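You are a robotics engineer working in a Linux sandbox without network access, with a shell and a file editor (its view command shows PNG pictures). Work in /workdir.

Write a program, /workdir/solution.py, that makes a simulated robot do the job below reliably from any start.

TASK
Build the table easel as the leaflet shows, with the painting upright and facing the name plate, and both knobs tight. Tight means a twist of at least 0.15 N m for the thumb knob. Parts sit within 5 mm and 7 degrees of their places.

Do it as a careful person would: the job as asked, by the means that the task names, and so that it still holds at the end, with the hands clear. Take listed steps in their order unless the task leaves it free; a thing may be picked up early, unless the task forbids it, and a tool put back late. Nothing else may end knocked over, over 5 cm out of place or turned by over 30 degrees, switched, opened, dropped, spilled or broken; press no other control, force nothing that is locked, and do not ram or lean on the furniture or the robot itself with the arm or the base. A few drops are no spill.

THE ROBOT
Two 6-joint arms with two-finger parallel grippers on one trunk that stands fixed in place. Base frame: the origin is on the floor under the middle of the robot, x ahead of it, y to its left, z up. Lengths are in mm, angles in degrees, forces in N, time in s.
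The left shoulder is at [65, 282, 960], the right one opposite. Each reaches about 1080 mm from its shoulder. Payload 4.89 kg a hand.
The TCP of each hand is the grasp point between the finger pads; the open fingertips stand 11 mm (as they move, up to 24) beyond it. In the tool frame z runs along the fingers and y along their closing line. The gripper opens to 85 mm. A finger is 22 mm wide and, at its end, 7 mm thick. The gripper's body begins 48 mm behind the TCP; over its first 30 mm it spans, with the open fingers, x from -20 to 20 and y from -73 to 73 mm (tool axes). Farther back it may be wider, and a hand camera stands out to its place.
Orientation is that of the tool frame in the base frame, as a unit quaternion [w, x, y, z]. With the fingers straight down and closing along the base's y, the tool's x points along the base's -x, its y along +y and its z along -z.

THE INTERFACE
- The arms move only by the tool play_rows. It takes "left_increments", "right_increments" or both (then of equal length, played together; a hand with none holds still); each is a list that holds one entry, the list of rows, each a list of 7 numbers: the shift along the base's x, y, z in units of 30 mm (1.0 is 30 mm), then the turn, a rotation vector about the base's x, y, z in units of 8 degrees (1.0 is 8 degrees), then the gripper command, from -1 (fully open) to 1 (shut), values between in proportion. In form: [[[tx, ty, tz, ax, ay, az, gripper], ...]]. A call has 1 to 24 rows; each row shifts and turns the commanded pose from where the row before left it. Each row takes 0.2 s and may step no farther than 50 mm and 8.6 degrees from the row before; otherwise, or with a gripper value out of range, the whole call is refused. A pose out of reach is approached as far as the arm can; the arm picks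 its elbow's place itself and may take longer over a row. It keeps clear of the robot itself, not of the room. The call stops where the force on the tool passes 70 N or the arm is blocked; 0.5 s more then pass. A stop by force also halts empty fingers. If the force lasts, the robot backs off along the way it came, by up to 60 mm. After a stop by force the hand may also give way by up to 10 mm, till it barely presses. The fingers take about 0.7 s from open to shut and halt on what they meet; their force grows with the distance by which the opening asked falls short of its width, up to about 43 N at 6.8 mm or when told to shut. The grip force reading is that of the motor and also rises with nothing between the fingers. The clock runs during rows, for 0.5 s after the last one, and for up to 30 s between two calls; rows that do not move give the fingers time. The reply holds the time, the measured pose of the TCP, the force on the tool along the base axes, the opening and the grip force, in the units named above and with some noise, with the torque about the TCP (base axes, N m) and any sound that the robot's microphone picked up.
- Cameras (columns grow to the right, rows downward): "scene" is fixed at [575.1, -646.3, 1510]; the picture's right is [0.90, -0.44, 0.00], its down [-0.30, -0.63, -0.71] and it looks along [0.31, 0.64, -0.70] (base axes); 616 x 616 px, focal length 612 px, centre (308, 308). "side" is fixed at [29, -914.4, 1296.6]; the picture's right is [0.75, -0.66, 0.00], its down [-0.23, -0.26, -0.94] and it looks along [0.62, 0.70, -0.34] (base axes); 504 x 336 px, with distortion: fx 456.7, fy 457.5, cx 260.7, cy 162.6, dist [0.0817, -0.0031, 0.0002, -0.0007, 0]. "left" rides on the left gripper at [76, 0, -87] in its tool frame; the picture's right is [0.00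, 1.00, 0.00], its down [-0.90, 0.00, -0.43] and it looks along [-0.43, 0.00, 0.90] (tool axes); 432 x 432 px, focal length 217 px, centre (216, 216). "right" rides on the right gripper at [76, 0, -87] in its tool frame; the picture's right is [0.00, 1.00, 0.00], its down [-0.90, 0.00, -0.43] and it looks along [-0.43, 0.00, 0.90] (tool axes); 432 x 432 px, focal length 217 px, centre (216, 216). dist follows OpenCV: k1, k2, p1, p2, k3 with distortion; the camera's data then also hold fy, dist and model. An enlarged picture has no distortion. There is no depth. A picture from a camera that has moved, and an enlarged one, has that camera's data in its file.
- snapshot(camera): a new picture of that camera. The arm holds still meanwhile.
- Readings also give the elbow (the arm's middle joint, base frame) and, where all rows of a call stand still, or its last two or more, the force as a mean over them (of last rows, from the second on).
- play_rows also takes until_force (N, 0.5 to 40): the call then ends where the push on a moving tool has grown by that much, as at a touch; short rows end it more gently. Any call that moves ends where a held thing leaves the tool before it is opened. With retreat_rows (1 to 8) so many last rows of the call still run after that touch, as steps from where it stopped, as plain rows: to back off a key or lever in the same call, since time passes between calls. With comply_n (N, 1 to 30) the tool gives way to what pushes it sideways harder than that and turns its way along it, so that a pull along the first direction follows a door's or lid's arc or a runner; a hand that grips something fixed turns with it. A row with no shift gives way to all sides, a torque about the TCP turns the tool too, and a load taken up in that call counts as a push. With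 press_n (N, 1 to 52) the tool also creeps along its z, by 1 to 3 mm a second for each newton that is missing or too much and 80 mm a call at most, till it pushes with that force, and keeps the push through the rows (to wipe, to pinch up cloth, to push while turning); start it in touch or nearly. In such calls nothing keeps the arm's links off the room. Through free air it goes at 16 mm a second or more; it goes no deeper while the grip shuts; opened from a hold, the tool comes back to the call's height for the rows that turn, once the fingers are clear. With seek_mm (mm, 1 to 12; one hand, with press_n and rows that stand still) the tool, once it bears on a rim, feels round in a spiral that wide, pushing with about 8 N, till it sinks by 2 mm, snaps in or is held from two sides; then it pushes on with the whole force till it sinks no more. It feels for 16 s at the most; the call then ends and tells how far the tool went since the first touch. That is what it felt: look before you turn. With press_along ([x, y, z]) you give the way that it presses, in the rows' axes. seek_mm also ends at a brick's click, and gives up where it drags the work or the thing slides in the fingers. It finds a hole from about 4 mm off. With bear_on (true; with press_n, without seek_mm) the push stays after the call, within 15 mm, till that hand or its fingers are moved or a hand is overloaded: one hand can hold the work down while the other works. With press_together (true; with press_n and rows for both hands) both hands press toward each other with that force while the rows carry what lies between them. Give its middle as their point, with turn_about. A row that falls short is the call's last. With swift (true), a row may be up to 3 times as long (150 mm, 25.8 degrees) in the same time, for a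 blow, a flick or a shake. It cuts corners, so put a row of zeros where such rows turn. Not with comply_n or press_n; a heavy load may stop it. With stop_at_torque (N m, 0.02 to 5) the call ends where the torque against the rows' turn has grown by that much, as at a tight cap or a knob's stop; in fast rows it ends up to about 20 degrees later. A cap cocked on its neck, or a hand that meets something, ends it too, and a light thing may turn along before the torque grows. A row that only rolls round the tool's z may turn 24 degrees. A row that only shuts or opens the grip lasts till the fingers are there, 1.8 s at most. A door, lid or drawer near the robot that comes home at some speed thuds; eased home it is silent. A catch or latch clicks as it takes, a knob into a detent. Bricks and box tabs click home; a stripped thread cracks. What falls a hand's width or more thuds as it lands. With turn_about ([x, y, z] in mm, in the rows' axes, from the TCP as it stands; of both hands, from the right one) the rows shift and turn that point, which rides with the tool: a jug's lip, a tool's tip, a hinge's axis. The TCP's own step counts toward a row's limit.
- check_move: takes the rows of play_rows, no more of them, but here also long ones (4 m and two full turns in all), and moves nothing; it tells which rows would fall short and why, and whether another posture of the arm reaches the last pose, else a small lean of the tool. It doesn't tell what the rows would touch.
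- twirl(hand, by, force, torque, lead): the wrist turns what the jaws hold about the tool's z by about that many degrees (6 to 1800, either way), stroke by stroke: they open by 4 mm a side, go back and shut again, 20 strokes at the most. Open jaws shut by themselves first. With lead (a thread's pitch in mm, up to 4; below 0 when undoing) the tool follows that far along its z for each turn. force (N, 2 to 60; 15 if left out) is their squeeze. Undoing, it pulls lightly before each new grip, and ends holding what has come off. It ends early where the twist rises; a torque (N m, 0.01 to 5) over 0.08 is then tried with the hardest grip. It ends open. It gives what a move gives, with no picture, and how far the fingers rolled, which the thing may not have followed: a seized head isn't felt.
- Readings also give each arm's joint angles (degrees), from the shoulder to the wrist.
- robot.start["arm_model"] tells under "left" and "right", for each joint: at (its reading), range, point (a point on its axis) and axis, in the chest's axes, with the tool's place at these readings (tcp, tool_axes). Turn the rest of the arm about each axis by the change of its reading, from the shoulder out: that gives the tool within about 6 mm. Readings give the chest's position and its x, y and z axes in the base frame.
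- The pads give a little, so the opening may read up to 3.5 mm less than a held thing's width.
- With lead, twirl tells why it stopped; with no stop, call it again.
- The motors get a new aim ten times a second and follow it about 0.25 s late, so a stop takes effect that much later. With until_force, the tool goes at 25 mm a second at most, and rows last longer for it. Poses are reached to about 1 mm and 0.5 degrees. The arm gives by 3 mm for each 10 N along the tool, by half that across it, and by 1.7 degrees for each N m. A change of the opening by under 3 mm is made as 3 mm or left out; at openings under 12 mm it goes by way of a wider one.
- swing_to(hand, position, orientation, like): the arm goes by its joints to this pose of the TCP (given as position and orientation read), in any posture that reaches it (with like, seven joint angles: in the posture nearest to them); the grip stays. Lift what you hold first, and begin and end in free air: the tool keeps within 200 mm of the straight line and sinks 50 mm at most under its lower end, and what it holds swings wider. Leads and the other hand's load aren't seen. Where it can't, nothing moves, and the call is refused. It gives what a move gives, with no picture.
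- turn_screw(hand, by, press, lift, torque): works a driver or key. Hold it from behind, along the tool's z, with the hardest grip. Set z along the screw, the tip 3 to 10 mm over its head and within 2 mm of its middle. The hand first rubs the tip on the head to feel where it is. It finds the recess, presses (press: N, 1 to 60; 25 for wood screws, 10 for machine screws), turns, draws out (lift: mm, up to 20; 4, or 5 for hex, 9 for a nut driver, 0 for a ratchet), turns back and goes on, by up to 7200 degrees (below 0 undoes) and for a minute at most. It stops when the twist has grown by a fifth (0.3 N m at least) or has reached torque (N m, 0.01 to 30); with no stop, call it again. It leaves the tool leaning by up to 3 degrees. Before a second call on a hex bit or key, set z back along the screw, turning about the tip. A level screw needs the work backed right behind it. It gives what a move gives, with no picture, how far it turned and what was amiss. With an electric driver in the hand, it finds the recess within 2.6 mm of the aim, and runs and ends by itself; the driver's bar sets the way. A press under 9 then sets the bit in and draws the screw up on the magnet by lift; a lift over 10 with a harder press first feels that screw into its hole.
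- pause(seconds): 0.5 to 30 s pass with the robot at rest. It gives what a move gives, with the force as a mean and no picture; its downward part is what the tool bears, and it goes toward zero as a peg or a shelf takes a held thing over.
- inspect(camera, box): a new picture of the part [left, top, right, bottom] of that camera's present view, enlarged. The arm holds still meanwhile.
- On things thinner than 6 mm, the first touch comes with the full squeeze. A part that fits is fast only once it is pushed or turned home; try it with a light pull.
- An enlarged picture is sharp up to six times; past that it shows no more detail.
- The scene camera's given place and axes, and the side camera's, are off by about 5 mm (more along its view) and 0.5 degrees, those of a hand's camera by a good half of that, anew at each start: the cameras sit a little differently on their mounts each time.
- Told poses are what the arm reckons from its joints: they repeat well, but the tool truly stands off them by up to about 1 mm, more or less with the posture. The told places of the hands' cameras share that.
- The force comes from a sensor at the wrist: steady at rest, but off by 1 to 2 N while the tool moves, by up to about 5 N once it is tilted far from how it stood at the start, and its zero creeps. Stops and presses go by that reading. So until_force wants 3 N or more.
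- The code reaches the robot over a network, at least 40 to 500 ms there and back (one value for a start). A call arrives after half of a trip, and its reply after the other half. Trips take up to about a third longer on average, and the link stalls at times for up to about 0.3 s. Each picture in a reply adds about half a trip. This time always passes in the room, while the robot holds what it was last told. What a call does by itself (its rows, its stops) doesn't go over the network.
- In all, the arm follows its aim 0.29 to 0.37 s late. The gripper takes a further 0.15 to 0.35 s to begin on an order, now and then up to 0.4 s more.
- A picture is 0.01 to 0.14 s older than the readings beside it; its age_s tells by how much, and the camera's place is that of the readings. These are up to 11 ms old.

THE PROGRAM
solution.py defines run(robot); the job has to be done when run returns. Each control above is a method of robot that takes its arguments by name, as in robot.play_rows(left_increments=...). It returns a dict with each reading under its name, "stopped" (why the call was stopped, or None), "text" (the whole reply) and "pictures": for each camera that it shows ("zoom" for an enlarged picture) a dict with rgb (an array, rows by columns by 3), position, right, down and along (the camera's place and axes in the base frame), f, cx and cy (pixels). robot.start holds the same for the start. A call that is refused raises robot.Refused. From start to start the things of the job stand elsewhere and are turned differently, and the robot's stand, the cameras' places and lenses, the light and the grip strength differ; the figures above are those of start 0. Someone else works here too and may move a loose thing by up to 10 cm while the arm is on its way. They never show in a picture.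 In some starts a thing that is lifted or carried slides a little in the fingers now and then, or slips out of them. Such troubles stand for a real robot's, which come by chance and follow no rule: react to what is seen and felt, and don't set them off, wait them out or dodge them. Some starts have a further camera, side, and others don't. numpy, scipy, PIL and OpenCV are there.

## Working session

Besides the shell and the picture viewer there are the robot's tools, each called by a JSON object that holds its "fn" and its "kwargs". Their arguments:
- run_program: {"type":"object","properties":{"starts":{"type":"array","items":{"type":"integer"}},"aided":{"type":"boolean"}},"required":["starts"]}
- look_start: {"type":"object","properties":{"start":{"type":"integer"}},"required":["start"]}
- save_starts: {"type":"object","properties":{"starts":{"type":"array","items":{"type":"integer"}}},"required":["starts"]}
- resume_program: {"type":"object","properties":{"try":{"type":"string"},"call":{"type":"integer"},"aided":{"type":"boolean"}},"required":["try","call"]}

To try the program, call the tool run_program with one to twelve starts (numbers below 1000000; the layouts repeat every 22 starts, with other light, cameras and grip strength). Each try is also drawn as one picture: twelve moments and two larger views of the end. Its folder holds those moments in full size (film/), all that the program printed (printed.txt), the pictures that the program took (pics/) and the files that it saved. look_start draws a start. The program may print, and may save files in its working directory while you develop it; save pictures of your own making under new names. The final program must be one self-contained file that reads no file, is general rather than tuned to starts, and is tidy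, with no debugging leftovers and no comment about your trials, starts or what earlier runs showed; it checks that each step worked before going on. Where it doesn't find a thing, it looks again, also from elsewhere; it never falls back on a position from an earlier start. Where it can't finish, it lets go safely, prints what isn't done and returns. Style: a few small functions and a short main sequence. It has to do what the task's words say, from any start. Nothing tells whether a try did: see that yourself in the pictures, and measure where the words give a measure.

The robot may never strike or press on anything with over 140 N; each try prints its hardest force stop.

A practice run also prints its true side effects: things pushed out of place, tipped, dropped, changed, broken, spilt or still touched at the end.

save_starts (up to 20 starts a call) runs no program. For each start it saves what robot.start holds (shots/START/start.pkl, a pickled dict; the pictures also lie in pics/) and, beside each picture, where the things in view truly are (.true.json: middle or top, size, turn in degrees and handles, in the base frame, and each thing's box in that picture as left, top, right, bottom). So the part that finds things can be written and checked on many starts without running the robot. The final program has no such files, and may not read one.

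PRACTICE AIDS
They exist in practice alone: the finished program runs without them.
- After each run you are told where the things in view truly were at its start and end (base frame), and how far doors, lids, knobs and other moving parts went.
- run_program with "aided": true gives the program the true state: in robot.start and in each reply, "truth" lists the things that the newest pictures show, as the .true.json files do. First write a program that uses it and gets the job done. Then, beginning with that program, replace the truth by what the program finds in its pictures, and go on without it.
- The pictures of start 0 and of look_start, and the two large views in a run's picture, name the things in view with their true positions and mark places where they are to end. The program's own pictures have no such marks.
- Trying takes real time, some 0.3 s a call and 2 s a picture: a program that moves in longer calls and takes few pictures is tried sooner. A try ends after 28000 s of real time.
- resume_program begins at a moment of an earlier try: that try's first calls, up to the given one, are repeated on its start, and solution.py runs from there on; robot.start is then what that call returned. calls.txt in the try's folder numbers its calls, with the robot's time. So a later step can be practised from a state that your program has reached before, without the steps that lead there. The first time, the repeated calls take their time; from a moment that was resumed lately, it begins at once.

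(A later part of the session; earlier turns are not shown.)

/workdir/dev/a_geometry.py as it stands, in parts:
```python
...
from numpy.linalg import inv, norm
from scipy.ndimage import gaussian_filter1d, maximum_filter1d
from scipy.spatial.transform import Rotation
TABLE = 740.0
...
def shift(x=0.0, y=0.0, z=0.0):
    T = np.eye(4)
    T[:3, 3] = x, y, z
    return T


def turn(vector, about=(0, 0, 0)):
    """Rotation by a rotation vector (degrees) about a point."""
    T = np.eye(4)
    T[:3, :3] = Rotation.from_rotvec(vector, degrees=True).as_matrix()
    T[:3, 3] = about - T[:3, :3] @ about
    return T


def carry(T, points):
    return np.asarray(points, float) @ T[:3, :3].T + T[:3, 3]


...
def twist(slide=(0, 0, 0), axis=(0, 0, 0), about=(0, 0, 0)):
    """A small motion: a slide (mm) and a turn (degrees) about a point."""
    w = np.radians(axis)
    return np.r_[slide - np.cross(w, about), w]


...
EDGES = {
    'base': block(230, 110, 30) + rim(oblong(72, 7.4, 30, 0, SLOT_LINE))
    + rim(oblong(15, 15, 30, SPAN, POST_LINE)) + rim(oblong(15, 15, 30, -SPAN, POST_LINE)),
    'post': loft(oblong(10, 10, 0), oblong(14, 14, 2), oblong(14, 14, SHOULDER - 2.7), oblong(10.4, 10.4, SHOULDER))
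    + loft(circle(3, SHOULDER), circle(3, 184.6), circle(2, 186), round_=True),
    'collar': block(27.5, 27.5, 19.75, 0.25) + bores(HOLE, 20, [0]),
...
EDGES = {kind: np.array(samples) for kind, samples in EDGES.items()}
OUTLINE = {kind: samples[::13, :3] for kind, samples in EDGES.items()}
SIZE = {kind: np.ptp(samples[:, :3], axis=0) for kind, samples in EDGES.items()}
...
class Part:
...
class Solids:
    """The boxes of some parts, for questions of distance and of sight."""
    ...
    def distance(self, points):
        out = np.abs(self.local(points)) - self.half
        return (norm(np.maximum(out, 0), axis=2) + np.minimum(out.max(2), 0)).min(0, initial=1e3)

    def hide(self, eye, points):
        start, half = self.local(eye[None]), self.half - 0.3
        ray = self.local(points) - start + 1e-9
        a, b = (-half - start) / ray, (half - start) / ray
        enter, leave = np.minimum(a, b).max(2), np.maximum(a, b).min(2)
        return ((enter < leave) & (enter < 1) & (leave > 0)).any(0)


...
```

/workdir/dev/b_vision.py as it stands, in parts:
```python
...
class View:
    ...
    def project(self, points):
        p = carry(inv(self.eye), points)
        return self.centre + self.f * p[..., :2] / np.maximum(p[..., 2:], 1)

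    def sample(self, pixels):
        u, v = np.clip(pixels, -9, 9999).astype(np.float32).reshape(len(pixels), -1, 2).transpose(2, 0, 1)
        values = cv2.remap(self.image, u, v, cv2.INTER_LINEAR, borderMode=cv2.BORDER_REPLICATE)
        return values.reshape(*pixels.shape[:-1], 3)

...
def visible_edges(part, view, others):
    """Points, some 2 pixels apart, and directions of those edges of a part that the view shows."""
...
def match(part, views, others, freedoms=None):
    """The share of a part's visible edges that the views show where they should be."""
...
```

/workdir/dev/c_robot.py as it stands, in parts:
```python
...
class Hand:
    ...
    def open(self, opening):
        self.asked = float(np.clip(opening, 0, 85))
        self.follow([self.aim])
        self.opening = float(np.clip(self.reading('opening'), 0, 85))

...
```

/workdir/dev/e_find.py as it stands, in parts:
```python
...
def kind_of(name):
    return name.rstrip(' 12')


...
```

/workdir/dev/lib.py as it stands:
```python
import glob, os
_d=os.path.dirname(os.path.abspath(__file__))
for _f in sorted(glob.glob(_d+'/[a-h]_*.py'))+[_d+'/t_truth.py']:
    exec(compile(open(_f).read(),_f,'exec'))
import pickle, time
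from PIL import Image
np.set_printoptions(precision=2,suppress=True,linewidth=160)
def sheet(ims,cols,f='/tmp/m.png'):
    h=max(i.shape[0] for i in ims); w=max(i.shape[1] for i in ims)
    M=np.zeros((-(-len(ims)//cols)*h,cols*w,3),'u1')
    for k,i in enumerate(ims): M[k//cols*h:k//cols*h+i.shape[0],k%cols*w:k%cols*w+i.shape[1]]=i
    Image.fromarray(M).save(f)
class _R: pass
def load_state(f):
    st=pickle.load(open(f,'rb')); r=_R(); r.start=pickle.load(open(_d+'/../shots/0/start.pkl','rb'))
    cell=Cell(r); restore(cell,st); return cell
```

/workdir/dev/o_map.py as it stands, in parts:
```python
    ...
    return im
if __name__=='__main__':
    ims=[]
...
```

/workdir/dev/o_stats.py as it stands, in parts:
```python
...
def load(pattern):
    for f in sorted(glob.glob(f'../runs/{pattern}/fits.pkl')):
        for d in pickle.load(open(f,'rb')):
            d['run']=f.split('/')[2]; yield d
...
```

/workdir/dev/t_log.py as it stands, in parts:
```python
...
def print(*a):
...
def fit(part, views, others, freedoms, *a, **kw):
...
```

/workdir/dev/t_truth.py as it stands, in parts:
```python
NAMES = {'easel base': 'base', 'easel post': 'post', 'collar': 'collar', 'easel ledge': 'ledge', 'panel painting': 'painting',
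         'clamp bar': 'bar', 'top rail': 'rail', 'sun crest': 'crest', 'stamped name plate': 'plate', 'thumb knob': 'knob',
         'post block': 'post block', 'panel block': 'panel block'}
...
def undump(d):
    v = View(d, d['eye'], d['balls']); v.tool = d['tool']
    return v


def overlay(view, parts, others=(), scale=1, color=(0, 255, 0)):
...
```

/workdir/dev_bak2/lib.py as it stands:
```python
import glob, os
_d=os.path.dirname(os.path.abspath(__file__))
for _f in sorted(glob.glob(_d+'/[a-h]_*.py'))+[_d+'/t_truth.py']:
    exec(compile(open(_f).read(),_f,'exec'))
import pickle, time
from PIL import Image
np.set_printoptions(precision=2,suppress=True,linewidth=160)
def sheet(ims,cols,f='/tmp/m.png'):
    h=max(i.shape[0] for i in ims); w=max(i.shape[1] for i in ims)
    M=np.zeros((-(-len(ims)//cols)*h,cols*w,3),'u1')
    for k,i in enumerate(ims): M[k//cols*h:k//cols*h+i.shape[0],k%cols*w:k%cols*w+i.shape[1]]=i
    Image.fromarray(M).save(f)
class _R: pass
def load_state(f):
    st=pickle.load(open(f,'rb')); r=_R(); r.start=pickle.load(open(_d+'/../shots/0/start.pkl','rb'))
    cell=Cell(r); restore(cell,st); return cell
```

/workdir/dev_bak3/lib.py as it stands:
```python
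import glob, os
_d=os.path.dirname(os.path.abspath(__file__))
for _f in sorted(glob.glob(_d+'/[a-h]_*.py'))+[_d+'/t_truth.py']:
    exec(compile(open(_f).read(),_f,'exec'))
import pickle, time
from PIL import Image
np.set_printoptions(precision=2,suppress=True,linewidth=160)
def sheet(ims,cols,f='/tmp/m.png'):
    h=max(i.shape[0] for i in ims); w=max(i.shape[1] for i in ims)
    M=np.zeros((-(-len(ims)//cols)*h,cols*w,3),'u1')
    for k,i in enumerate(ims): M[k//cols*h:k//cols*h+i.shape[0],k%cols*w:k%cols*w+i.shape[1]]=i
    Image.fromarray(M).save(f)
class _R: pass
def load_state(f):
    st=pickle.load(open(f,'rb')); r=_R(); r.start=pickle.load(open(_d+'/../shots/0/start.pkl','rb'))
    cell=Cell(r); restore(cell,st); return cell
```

{"fn": "run_program", "kwargs": {"starts": [100,101,102,103,104,105,106,107], "aided": true}}

```text
start 100: the program ran to its end; ended at 303 s after 152 calls; force stops 0; side effects: none; picture: runs/019_start100/film.png
truly, at the start (base frame, mm): easel base middle [826.0, 41.0, 755.0], turned -109.0 degrees; easel post middle [913.0, 383.0, 839.0], turned -98.0 degrees; collar middle [953.0, -64.0, 750.0], turned 58.0 degrees; easel post middle [898.0, 274.0, 839.0], turned -98.0 degrees; collar middle [683.0, 214.0, 750.0], turned -110.0 degrees; easel ledge middle [695.0, 70.0, 749.0], turned -90.0 degrees; panel painting middle [835.0, -228.0, 791.0], turned -99.0 degrees; clamp bar middle [737.0, 301.0, 748.0], turned -9.0 degrees; top rail middle [651.0, -306.0, 746.0], turned -94.0 degrees; sun crest middle [906.0, 329.0, 787.0], turned -98.0 degrees; stamped name plate middle [765.0, -217.0, 765.0], turned -99.0 degrees; thumb knob middle [617.0, -148.0, 750.0], turned -129.0 degrees; thumb knob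 middle [636.0, 19.0, 750.0], turned 90.0 degrees; panel block middle [800.0, -223.0, 749.0], turned -99.0 degrees; post block middle [906.0, 329.0, 753.0], turned -98.0 degrees
truly, at the end (base frame, mm): easel base middle [826.0, 41.0, 755.0], turned -109.0 degrees; easel post middle [739.0, 32.0, 747.0], turned 173.0 degrees; collar middle [953.0, -64.0, 750.0], turned 58.0 degrees; easel post middle [898.0, 274.0, 839.0], turned -98.0 degrees; collar middle [765.0, 66.0, 754.0], turned -108.0 degrees; easel ledge middle [695.0, 70.0, 749.0], turned -90.0 degrees; panel painting middle [831.0, -227.0, 791.0], turned -99.0 degrees; clamp bar middle [704.0, 67.0, 770.0], turned -14.0 degrees; top rail middle [749.0, -21.0, 781.0], turned -91.0 degrees; sun crest middle [906.0, 329.0, 787.0], turned -98.0 degrees; stamped name plate middle [766.0, -218.0, 765.0], turned -99.0 degrees; thumb knob middle [729.0, -147.0, 750.0], turned -77.0 degrees; thumb knob middle [636.0, 19.0, 750.0], turned 90.0 degrees; panel block middle [800.0, -223.0, 749.0], turned -99.0 degrees; leaflet middle [1139.0, -64.0, 873.0], turned -92.0 degrees

start 101: the program ran to its end; ended at 316 s after 154 calls; force stops 0; side effects: none; picture: runs/019_start101/film.png
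truly, at the start (base frame, mm): easel base middle [841.0, -6.0, 755.0], turned -91.0 degrees; easel post middle [966.0, 363.0, 839.0], turned -116.0 degrees; collar middle [692.0, 250.0, 750.0], turned -63.0 degrees; easel post middle [917.0, 265.0, 839.0], turned -116.0 degrees; collar middle [834.0, 148.0, 750.0], turned -14.0 degrees; easel ledge middle [714.0, 99.0, 749.0], turned 71.0 degrees; panel painting middle [846.0, -283.0, 791.0], turned -71.0 degrees; clamp bar middle [743.0, 402.0, 748.0], turned -26.0 degrees; top rail middle [696.0, -188.0, 746.0], turned -95.0 degrees; sun crest middle [942.0, 314.0, 787.0], turned -116.0 degrees; stamped name plate middle [780.0, -306.0, 765.0], turned -71.0 degrees; thumb knob middle [941.0, -183.0, 750.0], turned 144.0 degrees; thumb knob middle [646.0, -338.0, 750.0], turned -46.0 degrees; panel block middle [813.0, -295.0, 749.0], turned -71.0 degrees
truly, at the end (base frame, mm): easel base middle [841.0, -6.0, 755.0], turned -91.0 degrees; easel post middle [690.0, 103.0, 765.0], turned -19.0 degrees; collar middle [755.0, -8.0, 754.0], turned -160.0 degrees; easel post middle [917.0, 265.0, 839.0], turned -116.0 degrees; collar middle [834.0, 148.0, 750.0], turned -14.0 degrees; easel ledge middle [714.0, 99.0, 749.0], turned 71.0 degrees; panel painting middle [785.0, -127.0, 785.0], turned -56.0 degrees; clamp bar middle [743.0, 400.0, 748.0], turned -32.0 degrees; top rail middle [696.0, -188.0, 746.0], turned -94.0 degrees; sun crest middle [942.0, 314.0, 787.0], turned -116.0 degrees; stamped name plate middle [739.0, -46.0, 757.0], turned -49.0 degrees; thumb knob middle [941.0, -183.0, 750.0], turned 144.0 degrees; thumb knob middle [724.0, -172.0, 750.0], turned 121.0 degrees; panel block middle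 [813.0, -295.0, 749.0], turned -71.0 degrees

start 102: the program ran to its end; ended at 266 s after 139 calls; force stops 0; side effects: none; picture: runs/019_start102/film.png
truly, at the start (base frame, mm): easel base middle [803.0, 2.0, 755.0], turned -91.0 degrees; easel post middle [903.0, 307.0, 839.0], turned -98.0 degrees; collar middle [655.0, -142.0, 750.0], turned -136.0 degrees; easel post middle [888.0, 198.0, 839.0], turned -98.0 degrees; collar middle [687.0, 32.0, 750.0], turned 180.0 degrees; easel ledge middle [976.0, -22.0, 749.0], turned 97.0 degrees; panel painting middle [863.0, -301.0, 791.0], turned -76.0 degrees; clamp bar middle [744.0, 366.0, 748.0], turned 97.0 degrees; top rail middle [701.0, -383.0, 746.0], turned -77.0 degrees; sun crest middle [896.0, 253.0, 787.0], turned -98.0 degrees; stamped name plate middle [795.0, -318.0, 765.0], turned -76.0 degrees; thumb knob middle [903.0, -474.0, 750.0], turned 130.0 degrees; thumb knob middle [967.0, -357.0, 750.0], turned -14.0 degrees; post block middle [896.0, 253.0, 753.0], turned -98.0 degrees; panel block middle [829.0, -309.0, 749.0], turned -76.0 degrees
truly, at the end (base frame, mm): easel base middle [803.0, 2.0, 755.0], turned -91.0 degrees; easel post middle [903.0, 307.0, 839.0], turned -98.0 degrees; collar middle [720.0, -89.0, 750.0], turned -123.0 degrees; easel post middle [624.0, 21.0, 757.0], turned 82.0 degrees; collar middle [685.0, 33.0, 750.0], turned -180.0 degrees; easel ledge middle [976.0, -22.0, 749.0], turned 97.0 degrees; panel painting middle [790.0, -93.0, 827.0], turned -93.0 degrees; clamp bar middle [761.0, 368.0, 748.0], turned 94.0 degrees; top rail middle [756.0, -16.0, 776.0], turned -64.0 degrees; sun crest middle [896.0, 253.0, 787.0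], turned -98.0 degrees; stamped name plate middle [757.0, -83.0, 787.0], turned -84.0 degrees; thumb knob middle [903.0, -474.0, 750.0], turned 130.0 degrees; thumb knob middle [981.0, -294.0, 750.0], turned -4.0 degrees; panel block middle [829.0, -309.0, 749.0], turned -76.0 degrees

start 103: the program ran to its end; ended at 419 s after 188 calls; force stops 0; side effects: none; picture: runs/019_start103/film.png
truly, at the start (base frame, mm): easel base middle [893.0, -42.0, 755.0], turned -10.0 degrees; easel post middle [880.0, 248.0, 839.0], turned -122.0 degrees; collar middle [863.0, 325.0, 750.0], turned 116.0 degrees; easel post middle [822.0, 155.0, 839.0], turned -122.0 degrees; collar middle [850.0, 78.0, 750.0], turned 48.0 degrees; easel ledge middle [768.0, -158.0, 749.0], turned -179.0 degrees; panel painting middle [882.0, -396.0, 791.0], turned -111.0 degrees; clamp bar middle [679.0, 222.0, 748.0], turned 55.0 degrees; top rail middle [668.0, -389.0, 746.0], turned -91.0 degrees; sun crest middle [851.0, 202.0, 787.0], turned -122.0 degrees; stamped name plate middle [817.0, -370.0, 765.0], turned -111.0 degrees; thumb knob middle [730.0, -394.0, 750.0], turned -36.0 degrees; thumb knob middle [746.0, -247.0, 750.0], turned 150.0 degrees; panel block middle [850.0, -383.0, 749.0], turned -111.0 degrees; post block middle [851.0, 202.0, 753.0], turned -122.0 degrees
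truly, at the end (base frame, mm): easel base middle [893.0, -42.0, 755.0], turned -10.0 degrees; easel post middle [880.0, 248.0, 839.0], turned -122.0 degrees; collar middle [863.0, 325.0, 750.0], turned 116.0 degrees; easel post middle [676.0, -25.0, 747.0], turned -33.0 degrees; collar middle [726.0, -115.0, 750.0], turned 22.0 degrees; easel ledge middle [748.0, -83.0, 778.0], turned 162.0 degrees; panel painting middle [727.0, -137.0, 772.0], turned -111.0 degrees; clamp bar middle [740.0, 3.0, 754.0], turned 59.0 degrees; top rail middle [723.0, -28.0, 797.0], turned -126.0 degrees; sun crest middle [851.0, 202.0, 787.0], turned -122.0 degrees; stamped name plate middle [821.0, -220.0, 743.0], turned -113.0 degrees; thumb knob middle [730.0, -394.0, 750.0], turned -36.0 degrees; thumb knob middle [773.0, 118.0, 750.0], turned -163.0 degrees; panel block middle [850.0, -383.0, 749.0], turned -111.0 degrees; leaflet middle [1050.0, -407.0, 873.0], turned -92.0 degrees; post block middle [851.0, 202.0, 753.0], turned -122.0 degrees

start 104: the program ran to its end; ended at 373 s after 183 calls; force stops 0; side effects: none; picture: runs/019_start104/film.png
truly, at the start (base frame, mm): easel base middle [801.0, -108.0, 755.0], turned -95.0 degrees; easel post middle [844.0, 287.0, 839.0], turned -87.0 degrees; collar middle [902.0, 112.0, 750.0], turned 107.0 degrees; easel post middle [849.0, 177.0, 839.0], turned -87.0 degrees; collar middle [928.0, 203.0, 750.0], turned -9.0 degrees; easel ledge middle [948.0, -118.0, 749.0], turned 94.0 degrees; panel painting middle [844.0, -332.0, 791.0], turned -76.0 degrees; clamp bar middle [681.0, 190.0, 748.0], turned -146.0 degrees; top rail middle [670.0, -142.0, 746.0], turned -105.0 degrees; sun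 crest middle [847.0, 232.0, 787.0], turned -87.0 degrees; stamped name plate middle [776.0, -349.0, 765.0], turned -76.0 degrees; thumb knob middle [869.0, -549.0, 750.0], turned -107.0 degrees; thumb knob middle [926.0, -297.0, 750.0], turned -119.0 degrees; panel block middle [810.0, -340.0, 749.0], turned -76.0 degrees; post block middle [847.0, 232.0, 753.0], turned -87.0 degrees; leaflet middle [1108.0, -349.0, 873.0], turned -94.0 degrees
truly, at the end (base frame, mm): easel base middle [801.0, -108.0, 755.0], turned -95.0 degrees; easel post middle [844.0, 287.0, 839.0], turned -87.0 degrees; collar middle [755.0, 64.0, 750.0], turned 90.0 degrees; easel post middle [657.0, 100.0, 747.0], turned -54.0 degrees; collar middle [928.0, 203.0, 750.0], turned -9.0 degrees; easel ledge middle [772.0, -37.0, 779.0], turned 79.0 degrees; panel painting middle [814.0, -112.0, 815.0], turned -73.0 degrees; clamp bar middle [726.0, 91.0, 748.0], turned -136.0 degrees; top rail middle [720.0, -13.0, 765.0], turned -96.0 degrees; sun crest middle [847.0, 232.0, 787.0], turned -87.0 degrees; stamped name plate middle [719.0, -92.0, 743.0], turned 76.0 degrees; thumb knob middle [885.0, -442.0, 750.0], turned 156.0 degrees; thumb knob middle [926.0, -297.0, 750.0], turned -119.0 degrees; panel block middle [810.0, -340.0, 749.0], turned -76.0 degrees; leaflet middle [1108.0, -349.0, 873.0], turned -94.0 degrees; post block middle [847.0, 232.0, 753.0], turned -87.0 degrees

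start 105: the program ran to its end; ended at 314 s after 150 calls; force stops 0; side effects: none; picture: runs/019_start105/film.png
truly, at the start (base frame, mm): easel base middle [930.0, 90.0, 755.0], turned 174.0 degrees; easel post middle [904.0, 361.0, 839.0], turned -89.0 degrees; collar middle [875.0, -12.0, 750.0], turned 117.0 degrees; easel post middle [906.0, 252.0, 839.0], turned -89.0 degrees; collar middle [652.0, 183.0, 750.0], turned -92.0 degrees; easel ledge middle [688.0, -4.0, 749.0], turned -93.0 degrees; panel painting middle [871.0, -195.0, 791.0], turned -126.0 degrees; clamp bar middle [720.0, 321.0, 748.0], turned -132.0 degrees; top rail middle [687.0, -305.0, 746.0], turned 81.0 degrees; sun crest middle [905.0, 307.0, 787.0], turned -89.0 degrees; stamped name plate middle [814.0, -154.0, 765.0], turned -126.0 degrees; thumb knob middle [803.0, -35.0, 750.0], turned -143.0 degrees; thumb knob middle [802.0, -387.0, 750.0], turned 57.0 degrees; panel block middle [843.0, -174.0, 749.0], turned -126.0 degrees
truly, at the end (base frame, mm): easel base middle [930.0, 90.0, 755.0], turned 174.0 degrees; easel post middle [788.0, -12.0, 747.0], turned 170.0 degrees; collar middle [875.0, -12.0, 750.0], turned 117.0 degrees; easel post middle [906.0, 252.0, 839.0], turned -89.0 degrees; collar middle [765.0, -8.0, 750.0], turned -106.0 degrees; easel ledge middle [688.0, -5.0, 749.0], turned -93.0 degrees; panel painting middle [764.0, -68.0, 763.0], turned -134.0 degrees; clamp bar middle [746.0, 33.0, 757.0], turned -106.0 degrees; top rail middle [704.0, -364.0, 746.0], turned 81.0 degrees; sun crest middle [905.0, 307.0, 787.0], turned -89.0 degrees; stamped name plate middle [809.0, -35.0, 743.0], turned -99.0 degrees; thumb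 knob middle [853.0, -35.0, 750.0], turned -115.0 degrees; thumb knob middle [802.0, -387.0, 750.0], turned 57.0 degrees; panel block middle [843.0, -174.0, 749.0], turned -126.0 degrees

start 106: the program ran to its end; ended at 355 s after 150 calls; force stops 0; side effects: none; picture: runs/019_start106/film.png
truly, at the start (base frame, mm): easel base middle [808.0, 30.0, 755.0], turned -3.0 degrees; easel post middle [801.0, 268.0, 839.0], turned -95.0 degrees; collar middle [720.0, 350.0, 750.0], turned 96.0 degrees; easel post middle [792.0, 159.0, 839.0], turned -95.0 degrees; collar middle [904.0, 131.0, 750.0], turned -24.0 degrees; easel ledge middle [625.0, -27.0, 749.0], turned -90.0 degrees; panel painting middle [907.0, -234.0, 791.0], turned -68.0 degrees; clamp bar middle [1058.0, 183.0, 748.0], turned 81.0 degrees; top rail middle [626.0, -311.0, 746.0], turned -98.0 degrees; sun crest middle [797.0, 214.0, 787.0], turned -95.0 degrees; stamped name plate middle [843.0, -260.0, 765.0], turned -68.0 degrees; thumb knob middle [740.0, -177.0, 750.0], turned -53.0 degrees; thumb knob middle [733.0, -354.0, 750.0], turned 74.0 degrees; post block middle [797.0, 214.0, 753.0], turned -95.0 degrees; panel block middle [875.0, -247.0, 749.0], turned -68.0 degrees
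truly, at the end (base frame, mm): easel base middle [808.0, 30.0, 755.0], turned -3.0 degrees; easel post middle [798.0, 238.0, 859.0], turned -95.0 degrees; collar middle [647.0, 405.0, 750.0], turned 105.0 degrees; easel post middle [792.0, 159.0, 839.0], turned -95.0 degrees; collar middle [904.0, 131.0, 750.0], turned -24.0 degrees; easel ledge middle [697.0, -65.0, 752.0], turned -52.0 degrees; panel painting middle [789.0, -106.0, 769.0], turned -39.0 degrees; clamp bar middle [1058.0, 183.0, 748.0], turned 81.0 degrees; top rail middle [752.0, -40.0, 771.0], turned -55.0 degrees; sun crest middle [796.0, 212.0, 787.0], turned -95.0 degrees; stamped name plate middle [761.0, -80.0, 743.0], turned -43.0 degrees; thumb knob middle [762.0, -36.0, 754.0], turned -12.0 degrees; thumb knob middle [733.0, -354.0, 750.0], turned 74.0 degrees; panel block middle [875.0, -247.0, 749.0], turned -68.0 degrees; post block middle [797.0, 214.0, 753.0], turned -95.0 degrees

start 107: the program ran to its end; ended at 345 s after 176 calls; force stops 0; side effects: none; picture: runs/019_start107/film.png
truly, at the start (base frame, mm): easel base middle [857.0, -39.0, 755.0], turned -5.0 degrees; easel post middle [908.0, 279.0, 839.0], turned -96.0 degrees; collar middle [757.0, 232.0, 750.0], turned -120.0 degrees; easel post middle [896.0, 169.0, 839.0], turned -96.0 degrees; collar middle [822.0, 249.0, 750.0], turned 72.0 degrees; easel ledge middle [675.0, -52.0, 749.0], turned -89.0 degrees; panel painting middle [937.0, -348.0, 791.0], turned -106.0 degrees; clamp bar middle [662.0, 186.0, 748.0], turned 115.0 degrees; top rail middle [662.0, -355.0, 746.0], turned -108.0 degrees; sun crest middle [902.0, 224.0, 787.0], turned -96.0 degrees; stamped name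 plate middle [870.0, -329.0, 765.0], turned -106.0 degrees; thumb knob middle [871.0, -555.0, 750.0], turned 173.0 degrees; thumb knob middle [779.0, -180.0, 750.0], turned -66.0 degrees; post block middle [902.0, 224.0, 753.0], turned -96.0 degrees; panel block middle [904.0, -338.0, 749.0], turned -106.0 degrees
truly, at the end (base frame, mm): easel base middle [857.0, -39.0, 755.0], turned -5.0 degrees; easel post middle [798.0, 78.0, 747.0], turned -50.0 degrees; collar middle [759.0, 235.0, 750.0], turned -127.0 degrees; easel post middle [896.0, 169.0, 839.0], turned -96.0 degrees; collar middle [712.0, 243.0, 750.0], turned -157.0 degrees; easel ledge middle [674.0, -52.0, 749.0], turned -89.0 degrees; panel painting middle [781.0, -146.0, 760.0], turned -83.0 degrees; clamp bar middle [721.0, -16.0, 753.0], turned 89.0 degrees; top rail middle [708.0, -100.0, 763.0], turned -90.0 degrees; sun crest middle [902.0, 224.0, 787.0], turned -96.0 degrees; stamped name plate middle [761.0, -147.0, 743.0], turned -75.0 degrees; thumb knob middle [871.0, -555.0, 750.0], turned 173.0 degrees; thumb knob middle [784.0, -43.0, 783.0], turned -108.0 degrees; leaflet middle [1126.0, -255.0, 873.0], turned -92.0 degrees; panel block middle [904.0, -338.0, 749.0], turned -106.0 degrees; post block middle [902.0, 224.0, 753.0], turned -96.0 degrees
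```

```bash
cd /workdir; grep -h "^trouble" runs/019_*/log.txt | sort | uniq -c; grep -h "take " runs/019_*/log.txt | awk '{print $5, $6}' | sort | awk '{k=$1; sub("q=","",$2); a[k]=a[k]" "$2} END{for(k in a)print k, a[k]}'; grep -h "^dropped" runs/019_*/log.txt | sed "s/{'name.*'tilt'/tilt/" | awk '{k=$2; match($0,/tilt: [0-9]*/); a[k]=a[k]" "substr($0,RSTART+6,RLENGTH-6)} END{for(k in a)print k, a[k]}'; grep -B3 -A3 "take crest" runs/019_start100/log.txt | cut -c1-170
```

```text
      2 trouble bar the bar slipped out of the fingers
      1 trouble collar 1 the collar is not where it was
      2 trouble knob 1 the knob is not where it was
      4 trouble ledge the fingers missed the ledge
      1 trouble painting the fingers missed the painting
      1 trouble plate the plate is not where it was
      1 trouble rail the fingers missed the rail
      1 trouble rail the rail is not where it was
ledge  0.82 0.83 0.90 0.95 0.95 0.98 1.00
painting  0.50 0.84 0.87 0.88 0.89 0.91 0.95 0.97
rail  0.39 0.75 0.75 0.78 0.84 0.85 0.91 0.93
plate  0.81 0.84 0.88 0.89 0.91 0.93 0.93
knob  0.27 0.93 0.94 0.94 0.94 0.94 0.98
post  0.80 0.87 0.90 0.90 0.93 0.93 0.93 0.94
collar  0.19 0.84 0.90 0.90 0.91 0.94 0.97 0.98
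bar  0.97 0.99 1.00 1.00 1.00 1.00 1.00
ledge  2 0 9
painting  0 0 90 0 77 87 93
plate  0 0 90 90 0 0 90
rail  12 0 47 93 14 168
knob  0 180 180 0 129 95
post  0 90 102 90 90 90 6 0
bar  10 90 0 14 26
collar  90 90 0 0 0 0 0
```

```bash
cd /workdir/dev; cat > e_lost.py <<'E'


# ---------------------------------------------------------------- finding a part that has fallen

VOXEL, FIELD, LEVELS, WAYS = 3, 252, 36, 8   # the searched space: mm a cell, mm to either side, heights, edge directions


def ground_edges(view, ground):
    """How clear an edge of each direction is in the view, laid onto the table's plane."""
    photo = cv2.GaussianBlur(view.sample(view.project(ground)), None, 0.8)
    dx, dy = np.gradient(photo, axis=(0, 1))
    xx, xy, yy = (cv2.GaussianBlur((a * b).sum(2), None, 1.0) for a, b in ((dx, dx), (dx, dy), (dy, dy)))
    angles = np.arange(WAYS) * 2 * np.pi / WAYS
    across = np.sqrt(np.maximum([(yy - xx) * np.cos(a) - 2 * xy * np.sin(a) - 0.6 * (xx + yy) for a in angles], 0))
    return (255 * across / (across + 1.5)).astype(np.uint8)


def strange_edges(views, centre, others):
    """Edges that stand in the air round a point and belong to no known part: [direction, height, x, y]."""
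    steps = np.arange(-FIELD, FIELD) + 0.5
    ground = centre + np.dstack([*np.meshgrid(steps, steps, indexing='ij'), np.zeros((2 * FIELD, 2 * FIELD))])
    maps, known, volume = [ground_edges(view, ground) for view in views], Solids(others), []
    for z in np.arange(LEVELS) * VOXEL:
        planes = []
        for view, edges in zip(views, maps):
            x, y, height = view.eye[:3, 3] - centre
            scale = 1 - z / height
            warp = np.c_[scale * np.eye(2), (1 - scale) * (np.array([y, x]) + FIELD)]
            planes.append([cv2.warpAffine(e, warp, e.shape) for e in edges])
        agreed = np.sort(planes, axis=0)[(len(views) - 1) // 2]
        agreed = np.array([cv2.dilate(e, None)[1::VOXEL, 1::VOXEL] for e in agreed])
        points = ground[1::VOXEL, 1::VOXEL] + z * Z
        volume.append(agreed * (z > 4) * (known.distance(points.reshape(-1, 3)) > 3).reshape(points.shape[:2]))
    return maximum_filter(np.stack(volume, 1), (1, 3, 3, 3))


def attitude_steps(kind):
    """A turn that lays the part's length along x, and fine enough steps of roll, pitch and yaw (degrees)."""
    length = SIZE[kind].max()
    steps = (30, 10, 3) if length > 150 else (22.5, 15, 6) if length > 100 else (22.5, 22.5, 15)
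    return turn((90 if kind == 'post' else 0) * Y), steps


def rough_poses(kind, volume, centre):
    """Poses, best first and distinct, in which a part's upper edges lie on the strange edges."""
    level, (roll, pitch, yaw) = attitude_steps(kind)
    samples, found = EDGES[kind][::max(4, len(EDGES[kind]) // 220)], []
    windows = sliding_window_view(np.pad(volume, ((0, 0), (0, 44), (0, 0), (0, 0))), (11, 86, 86), (1, 2, 3))
    steepest = 40 if yaw < 5 else 90
    for r, p in product(np.arange(0, 360, roll), np.arange(-steepest, steepest + 1, pitch)):
        T = turn(p * Y) @ turn(r * X) @ level @ shift(z=-SIZE[kind][2] / 2)
        T = shift(z=-carry(T, samples[:, :3])[:, 2].min()) @ T
        points, ways = carry(T, samples[:, :3]), samples[:, 3:6] @ T[:3, :3].T
        low, high = np.sort([samples[:, k:k + 3] @ T[2, :3] for k in (6, 9)], axis=0)
        upper = (high > 0.2) & ((low < 0.1) | (samples[:, 12] == 0)) & (abs(ways[:, 2]) < 0.8 * norm(ways, axis=1))
        upper &= ~Solids([Part(kind, T)]).hide(2000 * Z, points)
        for angle in np.arange(0, 360, yaw):
            R = turn(angle * Z)
            x, y, z = np.rint(carry(R, points[upper]) / VOXEL).astype(int).T
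            way = np.rint((np.arctan2(ways[upper, 1], ways[upper, 0]) + np.radians(angle)) * WAYS / np.pi).astype(int) % WAYS
            score = windows[way, z, x + 41, y + 41, ::2].sum(0, dtype=np.uint16)
            k, i, j = np.unravel_index(score.argmax(), score.shape)
            place = centre + VOXEL * np.array([i - 42.5, j - 42.5, 2 * k])
            found.append((int(score[k, i, j]) - 70 * len(x), shift(*place) @ R @ T))
    given = []
    for _, T in sorted(found, key=lambda option: -option[0]):
        box = carry(T, OUTLINE[kind][::5])
        if all(Solids([Part(kind, old)]).distance(box).max() > 5 for old in given):
            given.append(T)
            yield T


def settle(part, views, others, scale=1.0):
    """Fits a part in all six freedoms, and gives how many edge points speak for it, and its match."""
    level, steps = attitude_steps(part.kind)
    along = (part.T @ inv(level))[:3, 0]
    side = np.cross(Z + 0.01 * X, along) / norm(np.cross(Z + 0.01 * X, along))
    turns = [twist(axis=0.7 * scale * step * axis, about=part.middle())
             for step, axis in zip(steps, (along, side, np.cross(along, side)))]
    quality = fit(part, views, others, [twist(5 * scale * e) for e in (X, Y, Z)] + turns, 2)
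    count = sum(len(visible_edges(part, view, others)[0]) for view in views)
    points = part.points()
    sunk = min(Solids(others).distance(points).min(), points[:, 2].min() - TABLE) < -3.5
    return (0, 0) if sunk else (count * (match(part, views, others) - 0.55), quality)


def find_fallen(kind, views, centre, others):
    """The part of this kind that lies, in whatever pose, near a point; None if the views show none."""
    def best_of(poses, scale):
        parts = [Part(kind, T) for T in poses]
        return max(((*settle(part, views, others, scale), part) for part in parts), key=lambda option: option[0])

    *_, part = best_of(islice(rough_poses(kind, strange_edges(views, centre, others), centre), 12), 1.0)
    middle = Z * SIZE[kind][2] / 2
    flips = [turn(axis, middle) for axis in (0 * X, 180 * X, 180 * Y, 180 * Z)]
    _, quality, part = best_of([part.T @ flip for flip in flips], 0.6)
    return part if quality > 0.6 else None
E
sed -i 's/^from scipy.ndimage import gaussian_filter1d, maximum_filter1d/from numpy.lib.stride_tricks import sliding_window_view\nfrom scipy.ndimage import gaussian_filter1d, maximum_filter, maximum_filter1d/' a_geometry.py
cat > o_drop.py <<'E'
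from lib import *
import sys
def cases(pattern='019_*'):
    for f in sorted(glob.glob(f'../runs/{pattern}/drops.pkl')):
        for d in pickle.load(open(f,'rb')):
            d['id']=f.split('/')[2][9:]+':'+d['name'].split()[0]; d['kind']=kind_of(d['name'])
            d['others']=[Part(*v) for v in d['parts'].values()]; d['centre']=np.r_[Part(d['kind'],d['last']).middle()[:2],TABLE]
            ts=[t for t in d['truth'] if NAMES[t['name']]==d['kind'] and all(norm(o.middle()-t['centre'])>8 for o in d['others'] if o.kind==d['kind'])]
            d['t']=ts[0] if ts else None
            yield d
def tile(d,part,size=330):
    views=[undump(v) for v in d['views']]; c=np.array(d['t']['centre'],float)
    v=views[0]; im=overlay(v,[part] if part else [],d['others'],2); p=((v.project(c[None])[0])*2).astype(int)
    r=int(max(60,SIZE[d['kind']].max()*0.62*2*v.f/norm(v.eye[:3,3]-c)))
    im=np.pad(im,((900,900),(900,900),(0,0)))[900+p[1]-r:900+p[1]+r,900+p[0]-r:900+p[0]+r]
    im=cv2.resize(im,(size,size),interpolation=cv2.INTER_AREA); cv2.putText(im,d['id'],(3,14),0,0.5,(255,0,255),1)
    return im
if __name__=='__main__':
    ims=[]
    for d in cases(os.environ.get('P','019_*')):
        if d['t'] and any(a in d['id'] for a in sys.argv[2:]):
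            t=time.time(); views=[undump(v) for v in d['views']]
            part=find_fallen(d['kind'],views,d['centre'],d['others'])
            e=part and (part.middle()-d['t']['centre']).round(1)
            print(d['id'],'off',(d['t']['centre']-d['centre']).round(),'tilt',d['t']['tilt'],'->',part and (round(np.degrees(np.arccos(np.clip(part.T[2,2],-1,1)))),e,round(float(match(part,views,d['others'])),2)),'%.0fs'%(time.time()-t),flush=True)
            ims.append(tile(d,part))
    sheet(ims,min(5,len(ims)),sys.argv[1])
E
python - <<'E'
from o_drop import *
L=[d for d in cases() if d['id'] in('103:post','103:plate','101:post')]
ims=[]
for d in L:
    views=[undump(v) for v in d['views']]; t=time.time()
    V=strange_edges(views,d['centre'],d['others']); print(time.time()-t,V.shape,V.dtype)
    ims+= [views[0].rgb, cv2.resize(np.dstack([V[:,1:5].max((0,1)),V[:,5:12].max((0,1)),V[:,12:].max((0,1))]),(432,432),interpolation=0)]
sheet(ims,4)
E
```

```text
4.444709062576294 (8, 36, 168, 168) uint8
4.6811511516571045 (8, 36, 168, 168) uint8
4.400424003601074 (8, 36, 168, 168) uint8
```

View /tmp/m.png

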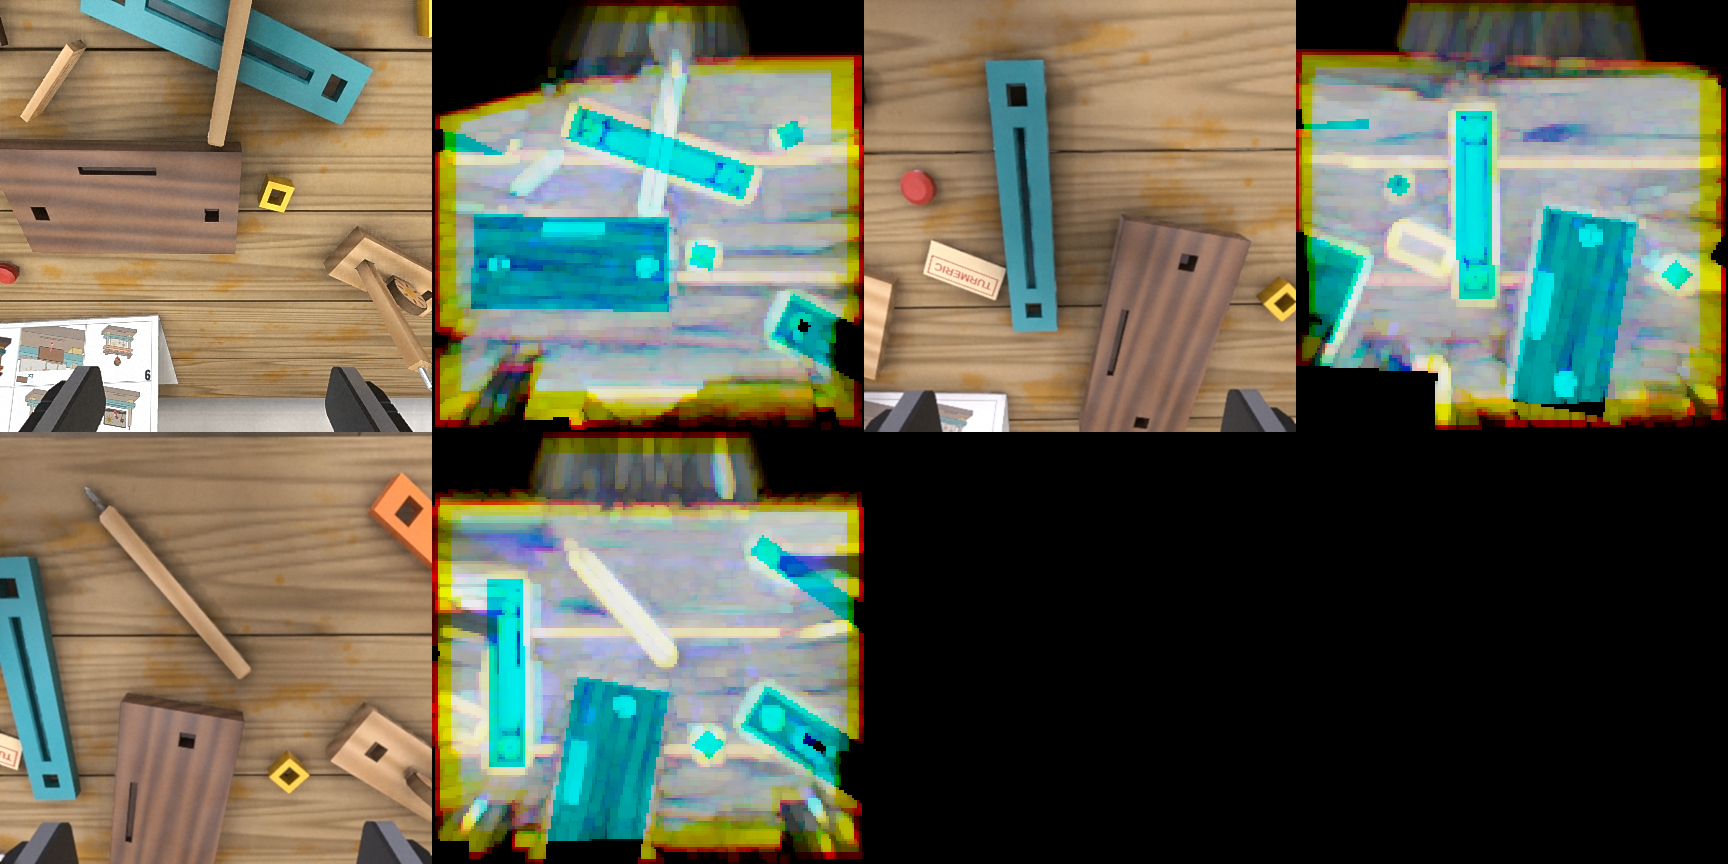

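```bash
cd /workdir/dev; python - <<'E'
s=open('e_lost.py').read()
s=s.replace("""    across = np.sqrt(np.maximum([(yy - xx) * np.cos(a) - 2 * xy * np.sin(a) - 0.6 * (xx + yy) for a in angles], 0))
    return (255 * across / (across + 1.5)).astype(np.uint8)""","""    across = np.maximum([(yy - xx) * np.cos(a) - 2 * xy * np.sin(a) - 0.6 * (xx + yy) for a in angles], 0)
    return (255 * across / (across + 8 * np.median(xx + yy) + 4)).astype(np.uint8)""")
open('e_lost.py','w').write(s)
from o_drop import *
L=[d for d in cases() if d['id'] in('103:post','103:plate','101:post','104:plate')]
ims=[]
for d in L:
    views=[undump(v) for v in d['views']]; t=time.time()
    V=strange_edges(views,d['centre'],d['others']); print(time.time()-t,V.shape,V.dtype)
    ims+= [views[0].rgb, cv2.resize(np.dstack([V[:,1:5].max((0,1)),V[:,5:12].max((0,1)),V[:,12:].max((0,1))]),(432,432),interpolation=0)]
sheet([cv2.resize(i,(320,320)) for i in ims],4)
E
```

```text
5.673963785171509 (8, 36, 168, 168) uint8
6.06240177154541 (8, 36, 168, 168) uint8
5.829853296279907 (8, 36, 168, 168) uint8
6.364617824554443 (8, 36, 168, 168) uint8
```

View /tmp/m.png

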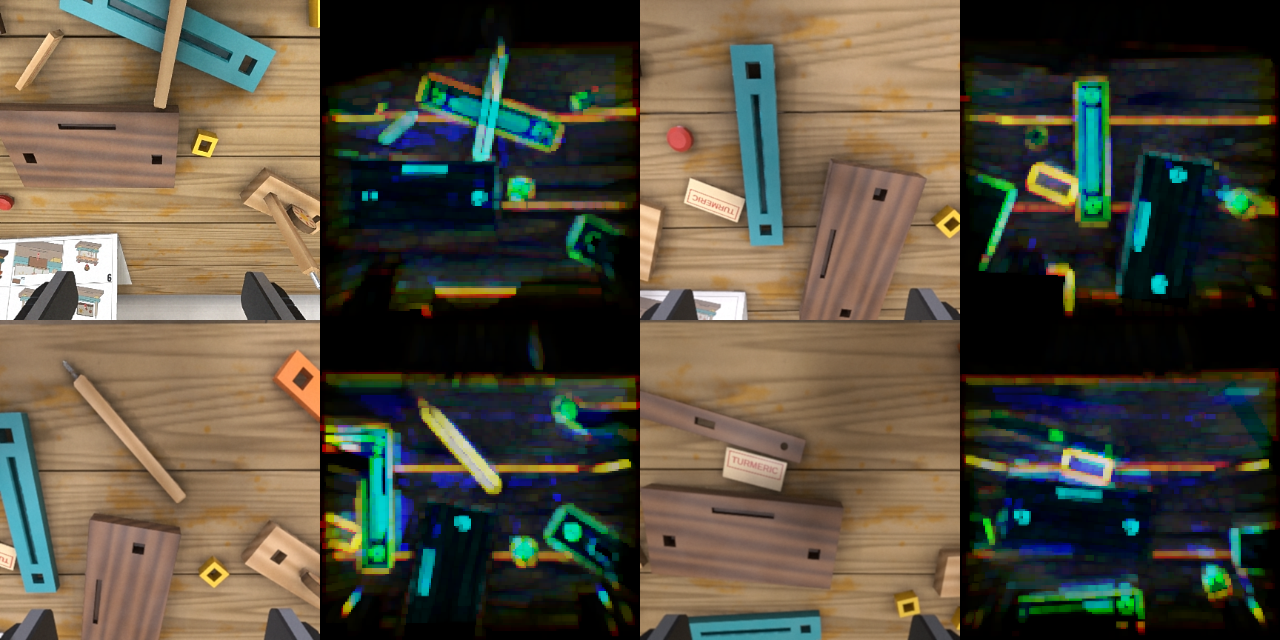

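```bash
cd /workdir/dev; python - <<'E'
s=open('e_lost.py').read()
def between(a,b,new):
    global s
    i,j=s.index(a),s.index(b)
    s=s[:i]+new+s[j:]
between("def ground_edges(","def attitude_steps(",'''def ground_edges(view, ground, others):
    """How clear an edge of each direction is in the view, laid onto the table's plane; known edges left out."""
    pixels, known = view.project(ground), np.zeros(view.rgb.shape[:2], np.uint8)
    for part in others:
        known[tuple(np.rint(view.project(visible_edges(part, view, others)[0])).astype(int).T[::-1])] = 1
    known = cv2.remap(cv2.dilate(known, None, iterations=2), pixels.astype(np.float32), None, cv2.INTER_NEAREST)
    dx, dy = np.gradient(cv2.GaussianBlur(view.sample(pixels), None, 0.8), axis=(0, 1))
    xx, xy, yy = (cv2.GaussianBlur((a * b).sum(2), None, 1.0) for a, b in ((dx, dx), (dx, dy), (dy, dy)))
    angles = np.arange(WAYS) * 2 * np.pi / WAYS
    across = np.maximum([(yy - xx) * np.cos(a) - 2 * xy * np.sin(a) - 0.6 * (xx + yy) for a in angles], 0)
    return (255 * across / (across + 8 * np.median(xx + yy) + 4) * (1 - known)).astype(np.uint8)


def strange_edges(views, centre, others):
    """Edges round a point that stand off the table and belong to no known part: [direction, height, x, y]."""
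    steps, volume = np.arange(-FIELD, FIELD) + 0.5, []
    ground = centre + np.dstack([*np.meshgrid(steps, steps, indexing='ij'), np.zeros((2 * FIELD, 2 * FIELD))])
    maps = np.array([ground_edges(view, ground, others) for view in views])
    maps -= maps.min(0)
    for z in np.arange(LEVELS) * VOXEL:
        planes = []
        for view, edges in zip(views, maps):
            x, y, height = view.eye[:3, 3] - centre
            warp = np.c_[(1 - z / height) * np.eye(2), z / height * (np.array([y, x]) + FIELD)]
            planes.append([cv2.dilate(cv2.warpAffine(e, warp, e.shape), None)[1::VOXEL, 1::VOXEL] for e in edges])
        volume.append(np.sort(planes, axis=0)[(len(views) - 1) // 2])
    return maximum_filter(np.stack(volume, 1), (1, 3, 3, 3))


''')
open('e_lost.py','w').write(s)
E
(python o_drop.py /tmp/a.png post plate knob collar > /tmp/a.txt 2>&1 &); timeout 570 python o_drop.py /tmp/b.png bar rail ledge > /tmp/b.txt 2>&1; cat /tmp/a.txt /tmp/b.txt
```

```text
100:post off [-83. -71.  25.] tilt 90 -> (90, array([ 0.7, -0.3,  0.6]), 0.64) 27s
100:collar off [25. 57. 14.] tilt 90 -> (88, array([ 0.1, -0.1,  1.6]), 0.71) 8s
100:knob off [  -8. -127.   10.] tilt 180 -> (45, array([0.5, 1.3, 1.7]), 0.62) 8s
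101:plate off [ -1. -23.  17.] tilt 0 -> (180, array([-0.3, -0.8,  0.6]), 0.83) 12s
101:post off [-98.  18.  25.] tilt 90 -> (90, array([ 0.7, -0.4, -0.4]), 0.91) 25s
101:collar off [15. 34. 14.] tilt 90 -> None 9s
101:knob off [-25. -31.  10.] tilt 180 -> None 9s
102:plate off [ 21. -57.  47.] tilt 0 -> (180, array([-0.6,  0.8,  1.5]), 0.8) 12s
102:post off [-116.   17.   17.] tilt 102 -> (102, array([20.8, -1.5,  5.5]), 0.83) 24s
102:collar off [-20. -31.  10.] tilt 0 -> (178, array([0.4, 1.3, 1.6]), 0.83) 9s
103:plate off [  39. -106.    3.] tilt 90 -> (87, array([-0.4, -0.2,  2. ]), 0.75) 13s
103:post off [-57. -36.   7.] tilt 90 -> (90, array([ 0.8, -1. ,  0.9]), 0.82) 25s
103:collar off [-14. -79.  10.] tilt 0 -> (179, array([ 0.5, -0.7,  1.2]), 0.9) 8s
103:knob off [ 33. 119.  10.] tilt 180 -> None 7s
104:plate off [-22. -52.   3.] tilt 90 -> (90, array([-0.9, -1.7,  1.8]), 0.61) 12s
104:post off [-83.  51.   7.] tilt 90 -> (90, array([-0.8, -1.2,  3. ]), 0.8) 23s
104:collar off [15.  4. 10.] tilt 0 -> (176, array([-0.1, -2. , -0.8]), 0.75) 8s
104:knob off [  21. -105.   10.] tilt 180 -> None 8s
105:plate off [ 43. -53.  17.] tilt 0 -> (0, array([-1.1,  0. ,  1.2]), 0.8) 12s
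105:post off [ 23. -79.   7.] tilt 90 -> (90, array([ 0.2, -0. ,  1.1]), 0.84) 23s
105:collar off [21. -3. 10.] tilt 0 -> (1, array([0.5, 0.5, 0.3]), 0.85) 9s
106:plate off [ 30. -58.  17.] tilt 0 -> None 13s
106:post off [ 13.  78. 119.] tilt 6 -> None 26s
106:knob off [ 22. -19.  14.] tilt 129 -> (130, array([0.4, 0.9, 0.1]), 0.82) 8s
107:plate off [ 14. -77.  20.] tilt 90 -> (88, array([ 1.1, -0.3, -1.5]), 0.71) 14s
107:post off [22.  6. 25.] tilt 80 -> (80, array([-1.1,  0.8,  0. ]), 0.83) 25s
107:collar off [-64. 233.  10.] tilt 180 -> None 9s
107:knob off [ 43. -43.  44.] tilt 95 -> (91, array([-1.1,  0.2, -0.3]), 0.71) 7s
100:bar off [-25.  21.  33.] tilt 10 -> (10, array([-0.3, -0.4,  2. ]), 0.8) 29s
100:rail off [ 12. -66.  43.] tilt 12 -> None 31s
102:rail off [ 16. -45.  36.] tilt 0 -> (180, array([-0.2,  1.7,  1.6]), 0.8) 29s
103:bar off [ 5. 49. 14.] tilt 90 -> (90, array([-0.1, -0.6,  1.2]), 0.86) 28s
103:rail off [ -3. -62.  33.] tilt 47 -> None 29s
103:ledge off [  8. -37.  39.] tilt 2 -> (178, array([ 0.8, -0.4,  0. ]), 0.9) 29s
104:bar off [-13.  53.   8.] tilt 0 -> (5, array([-0.5, -1.6,  0.6]), 0.68) 24s
104:rail off [-19. -52.  25.] tilt 93 -> None 29s
104:ledge off [31. -5. 39.] tilt 0 -> (179, array([-0.2, -1.6, -1.5]), 0.75) 30s
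105:bar off [ 6. 36. 17.] tilt 14 -> (13, array([-0. , -0.1,  0.6]), 0.8) 30s
106:rail off [  2. -53.  32.] tilt 14 -> (165, array([0.1, 0.3, 0.4]), 0.8) 30s
106:ledge off [-43. -25.  12.] tilt 9 -> (171, array([-0.4,  0. ,  1.2]), 0.86) 33s
107:bar off [-19.   8.  13.] tilt 26 -> (25, array([-0.7,  0.7, -0.3]), 0.71) 30s
107:rail off [-38. -11.  30.] tilt 168 -> None 31s
```

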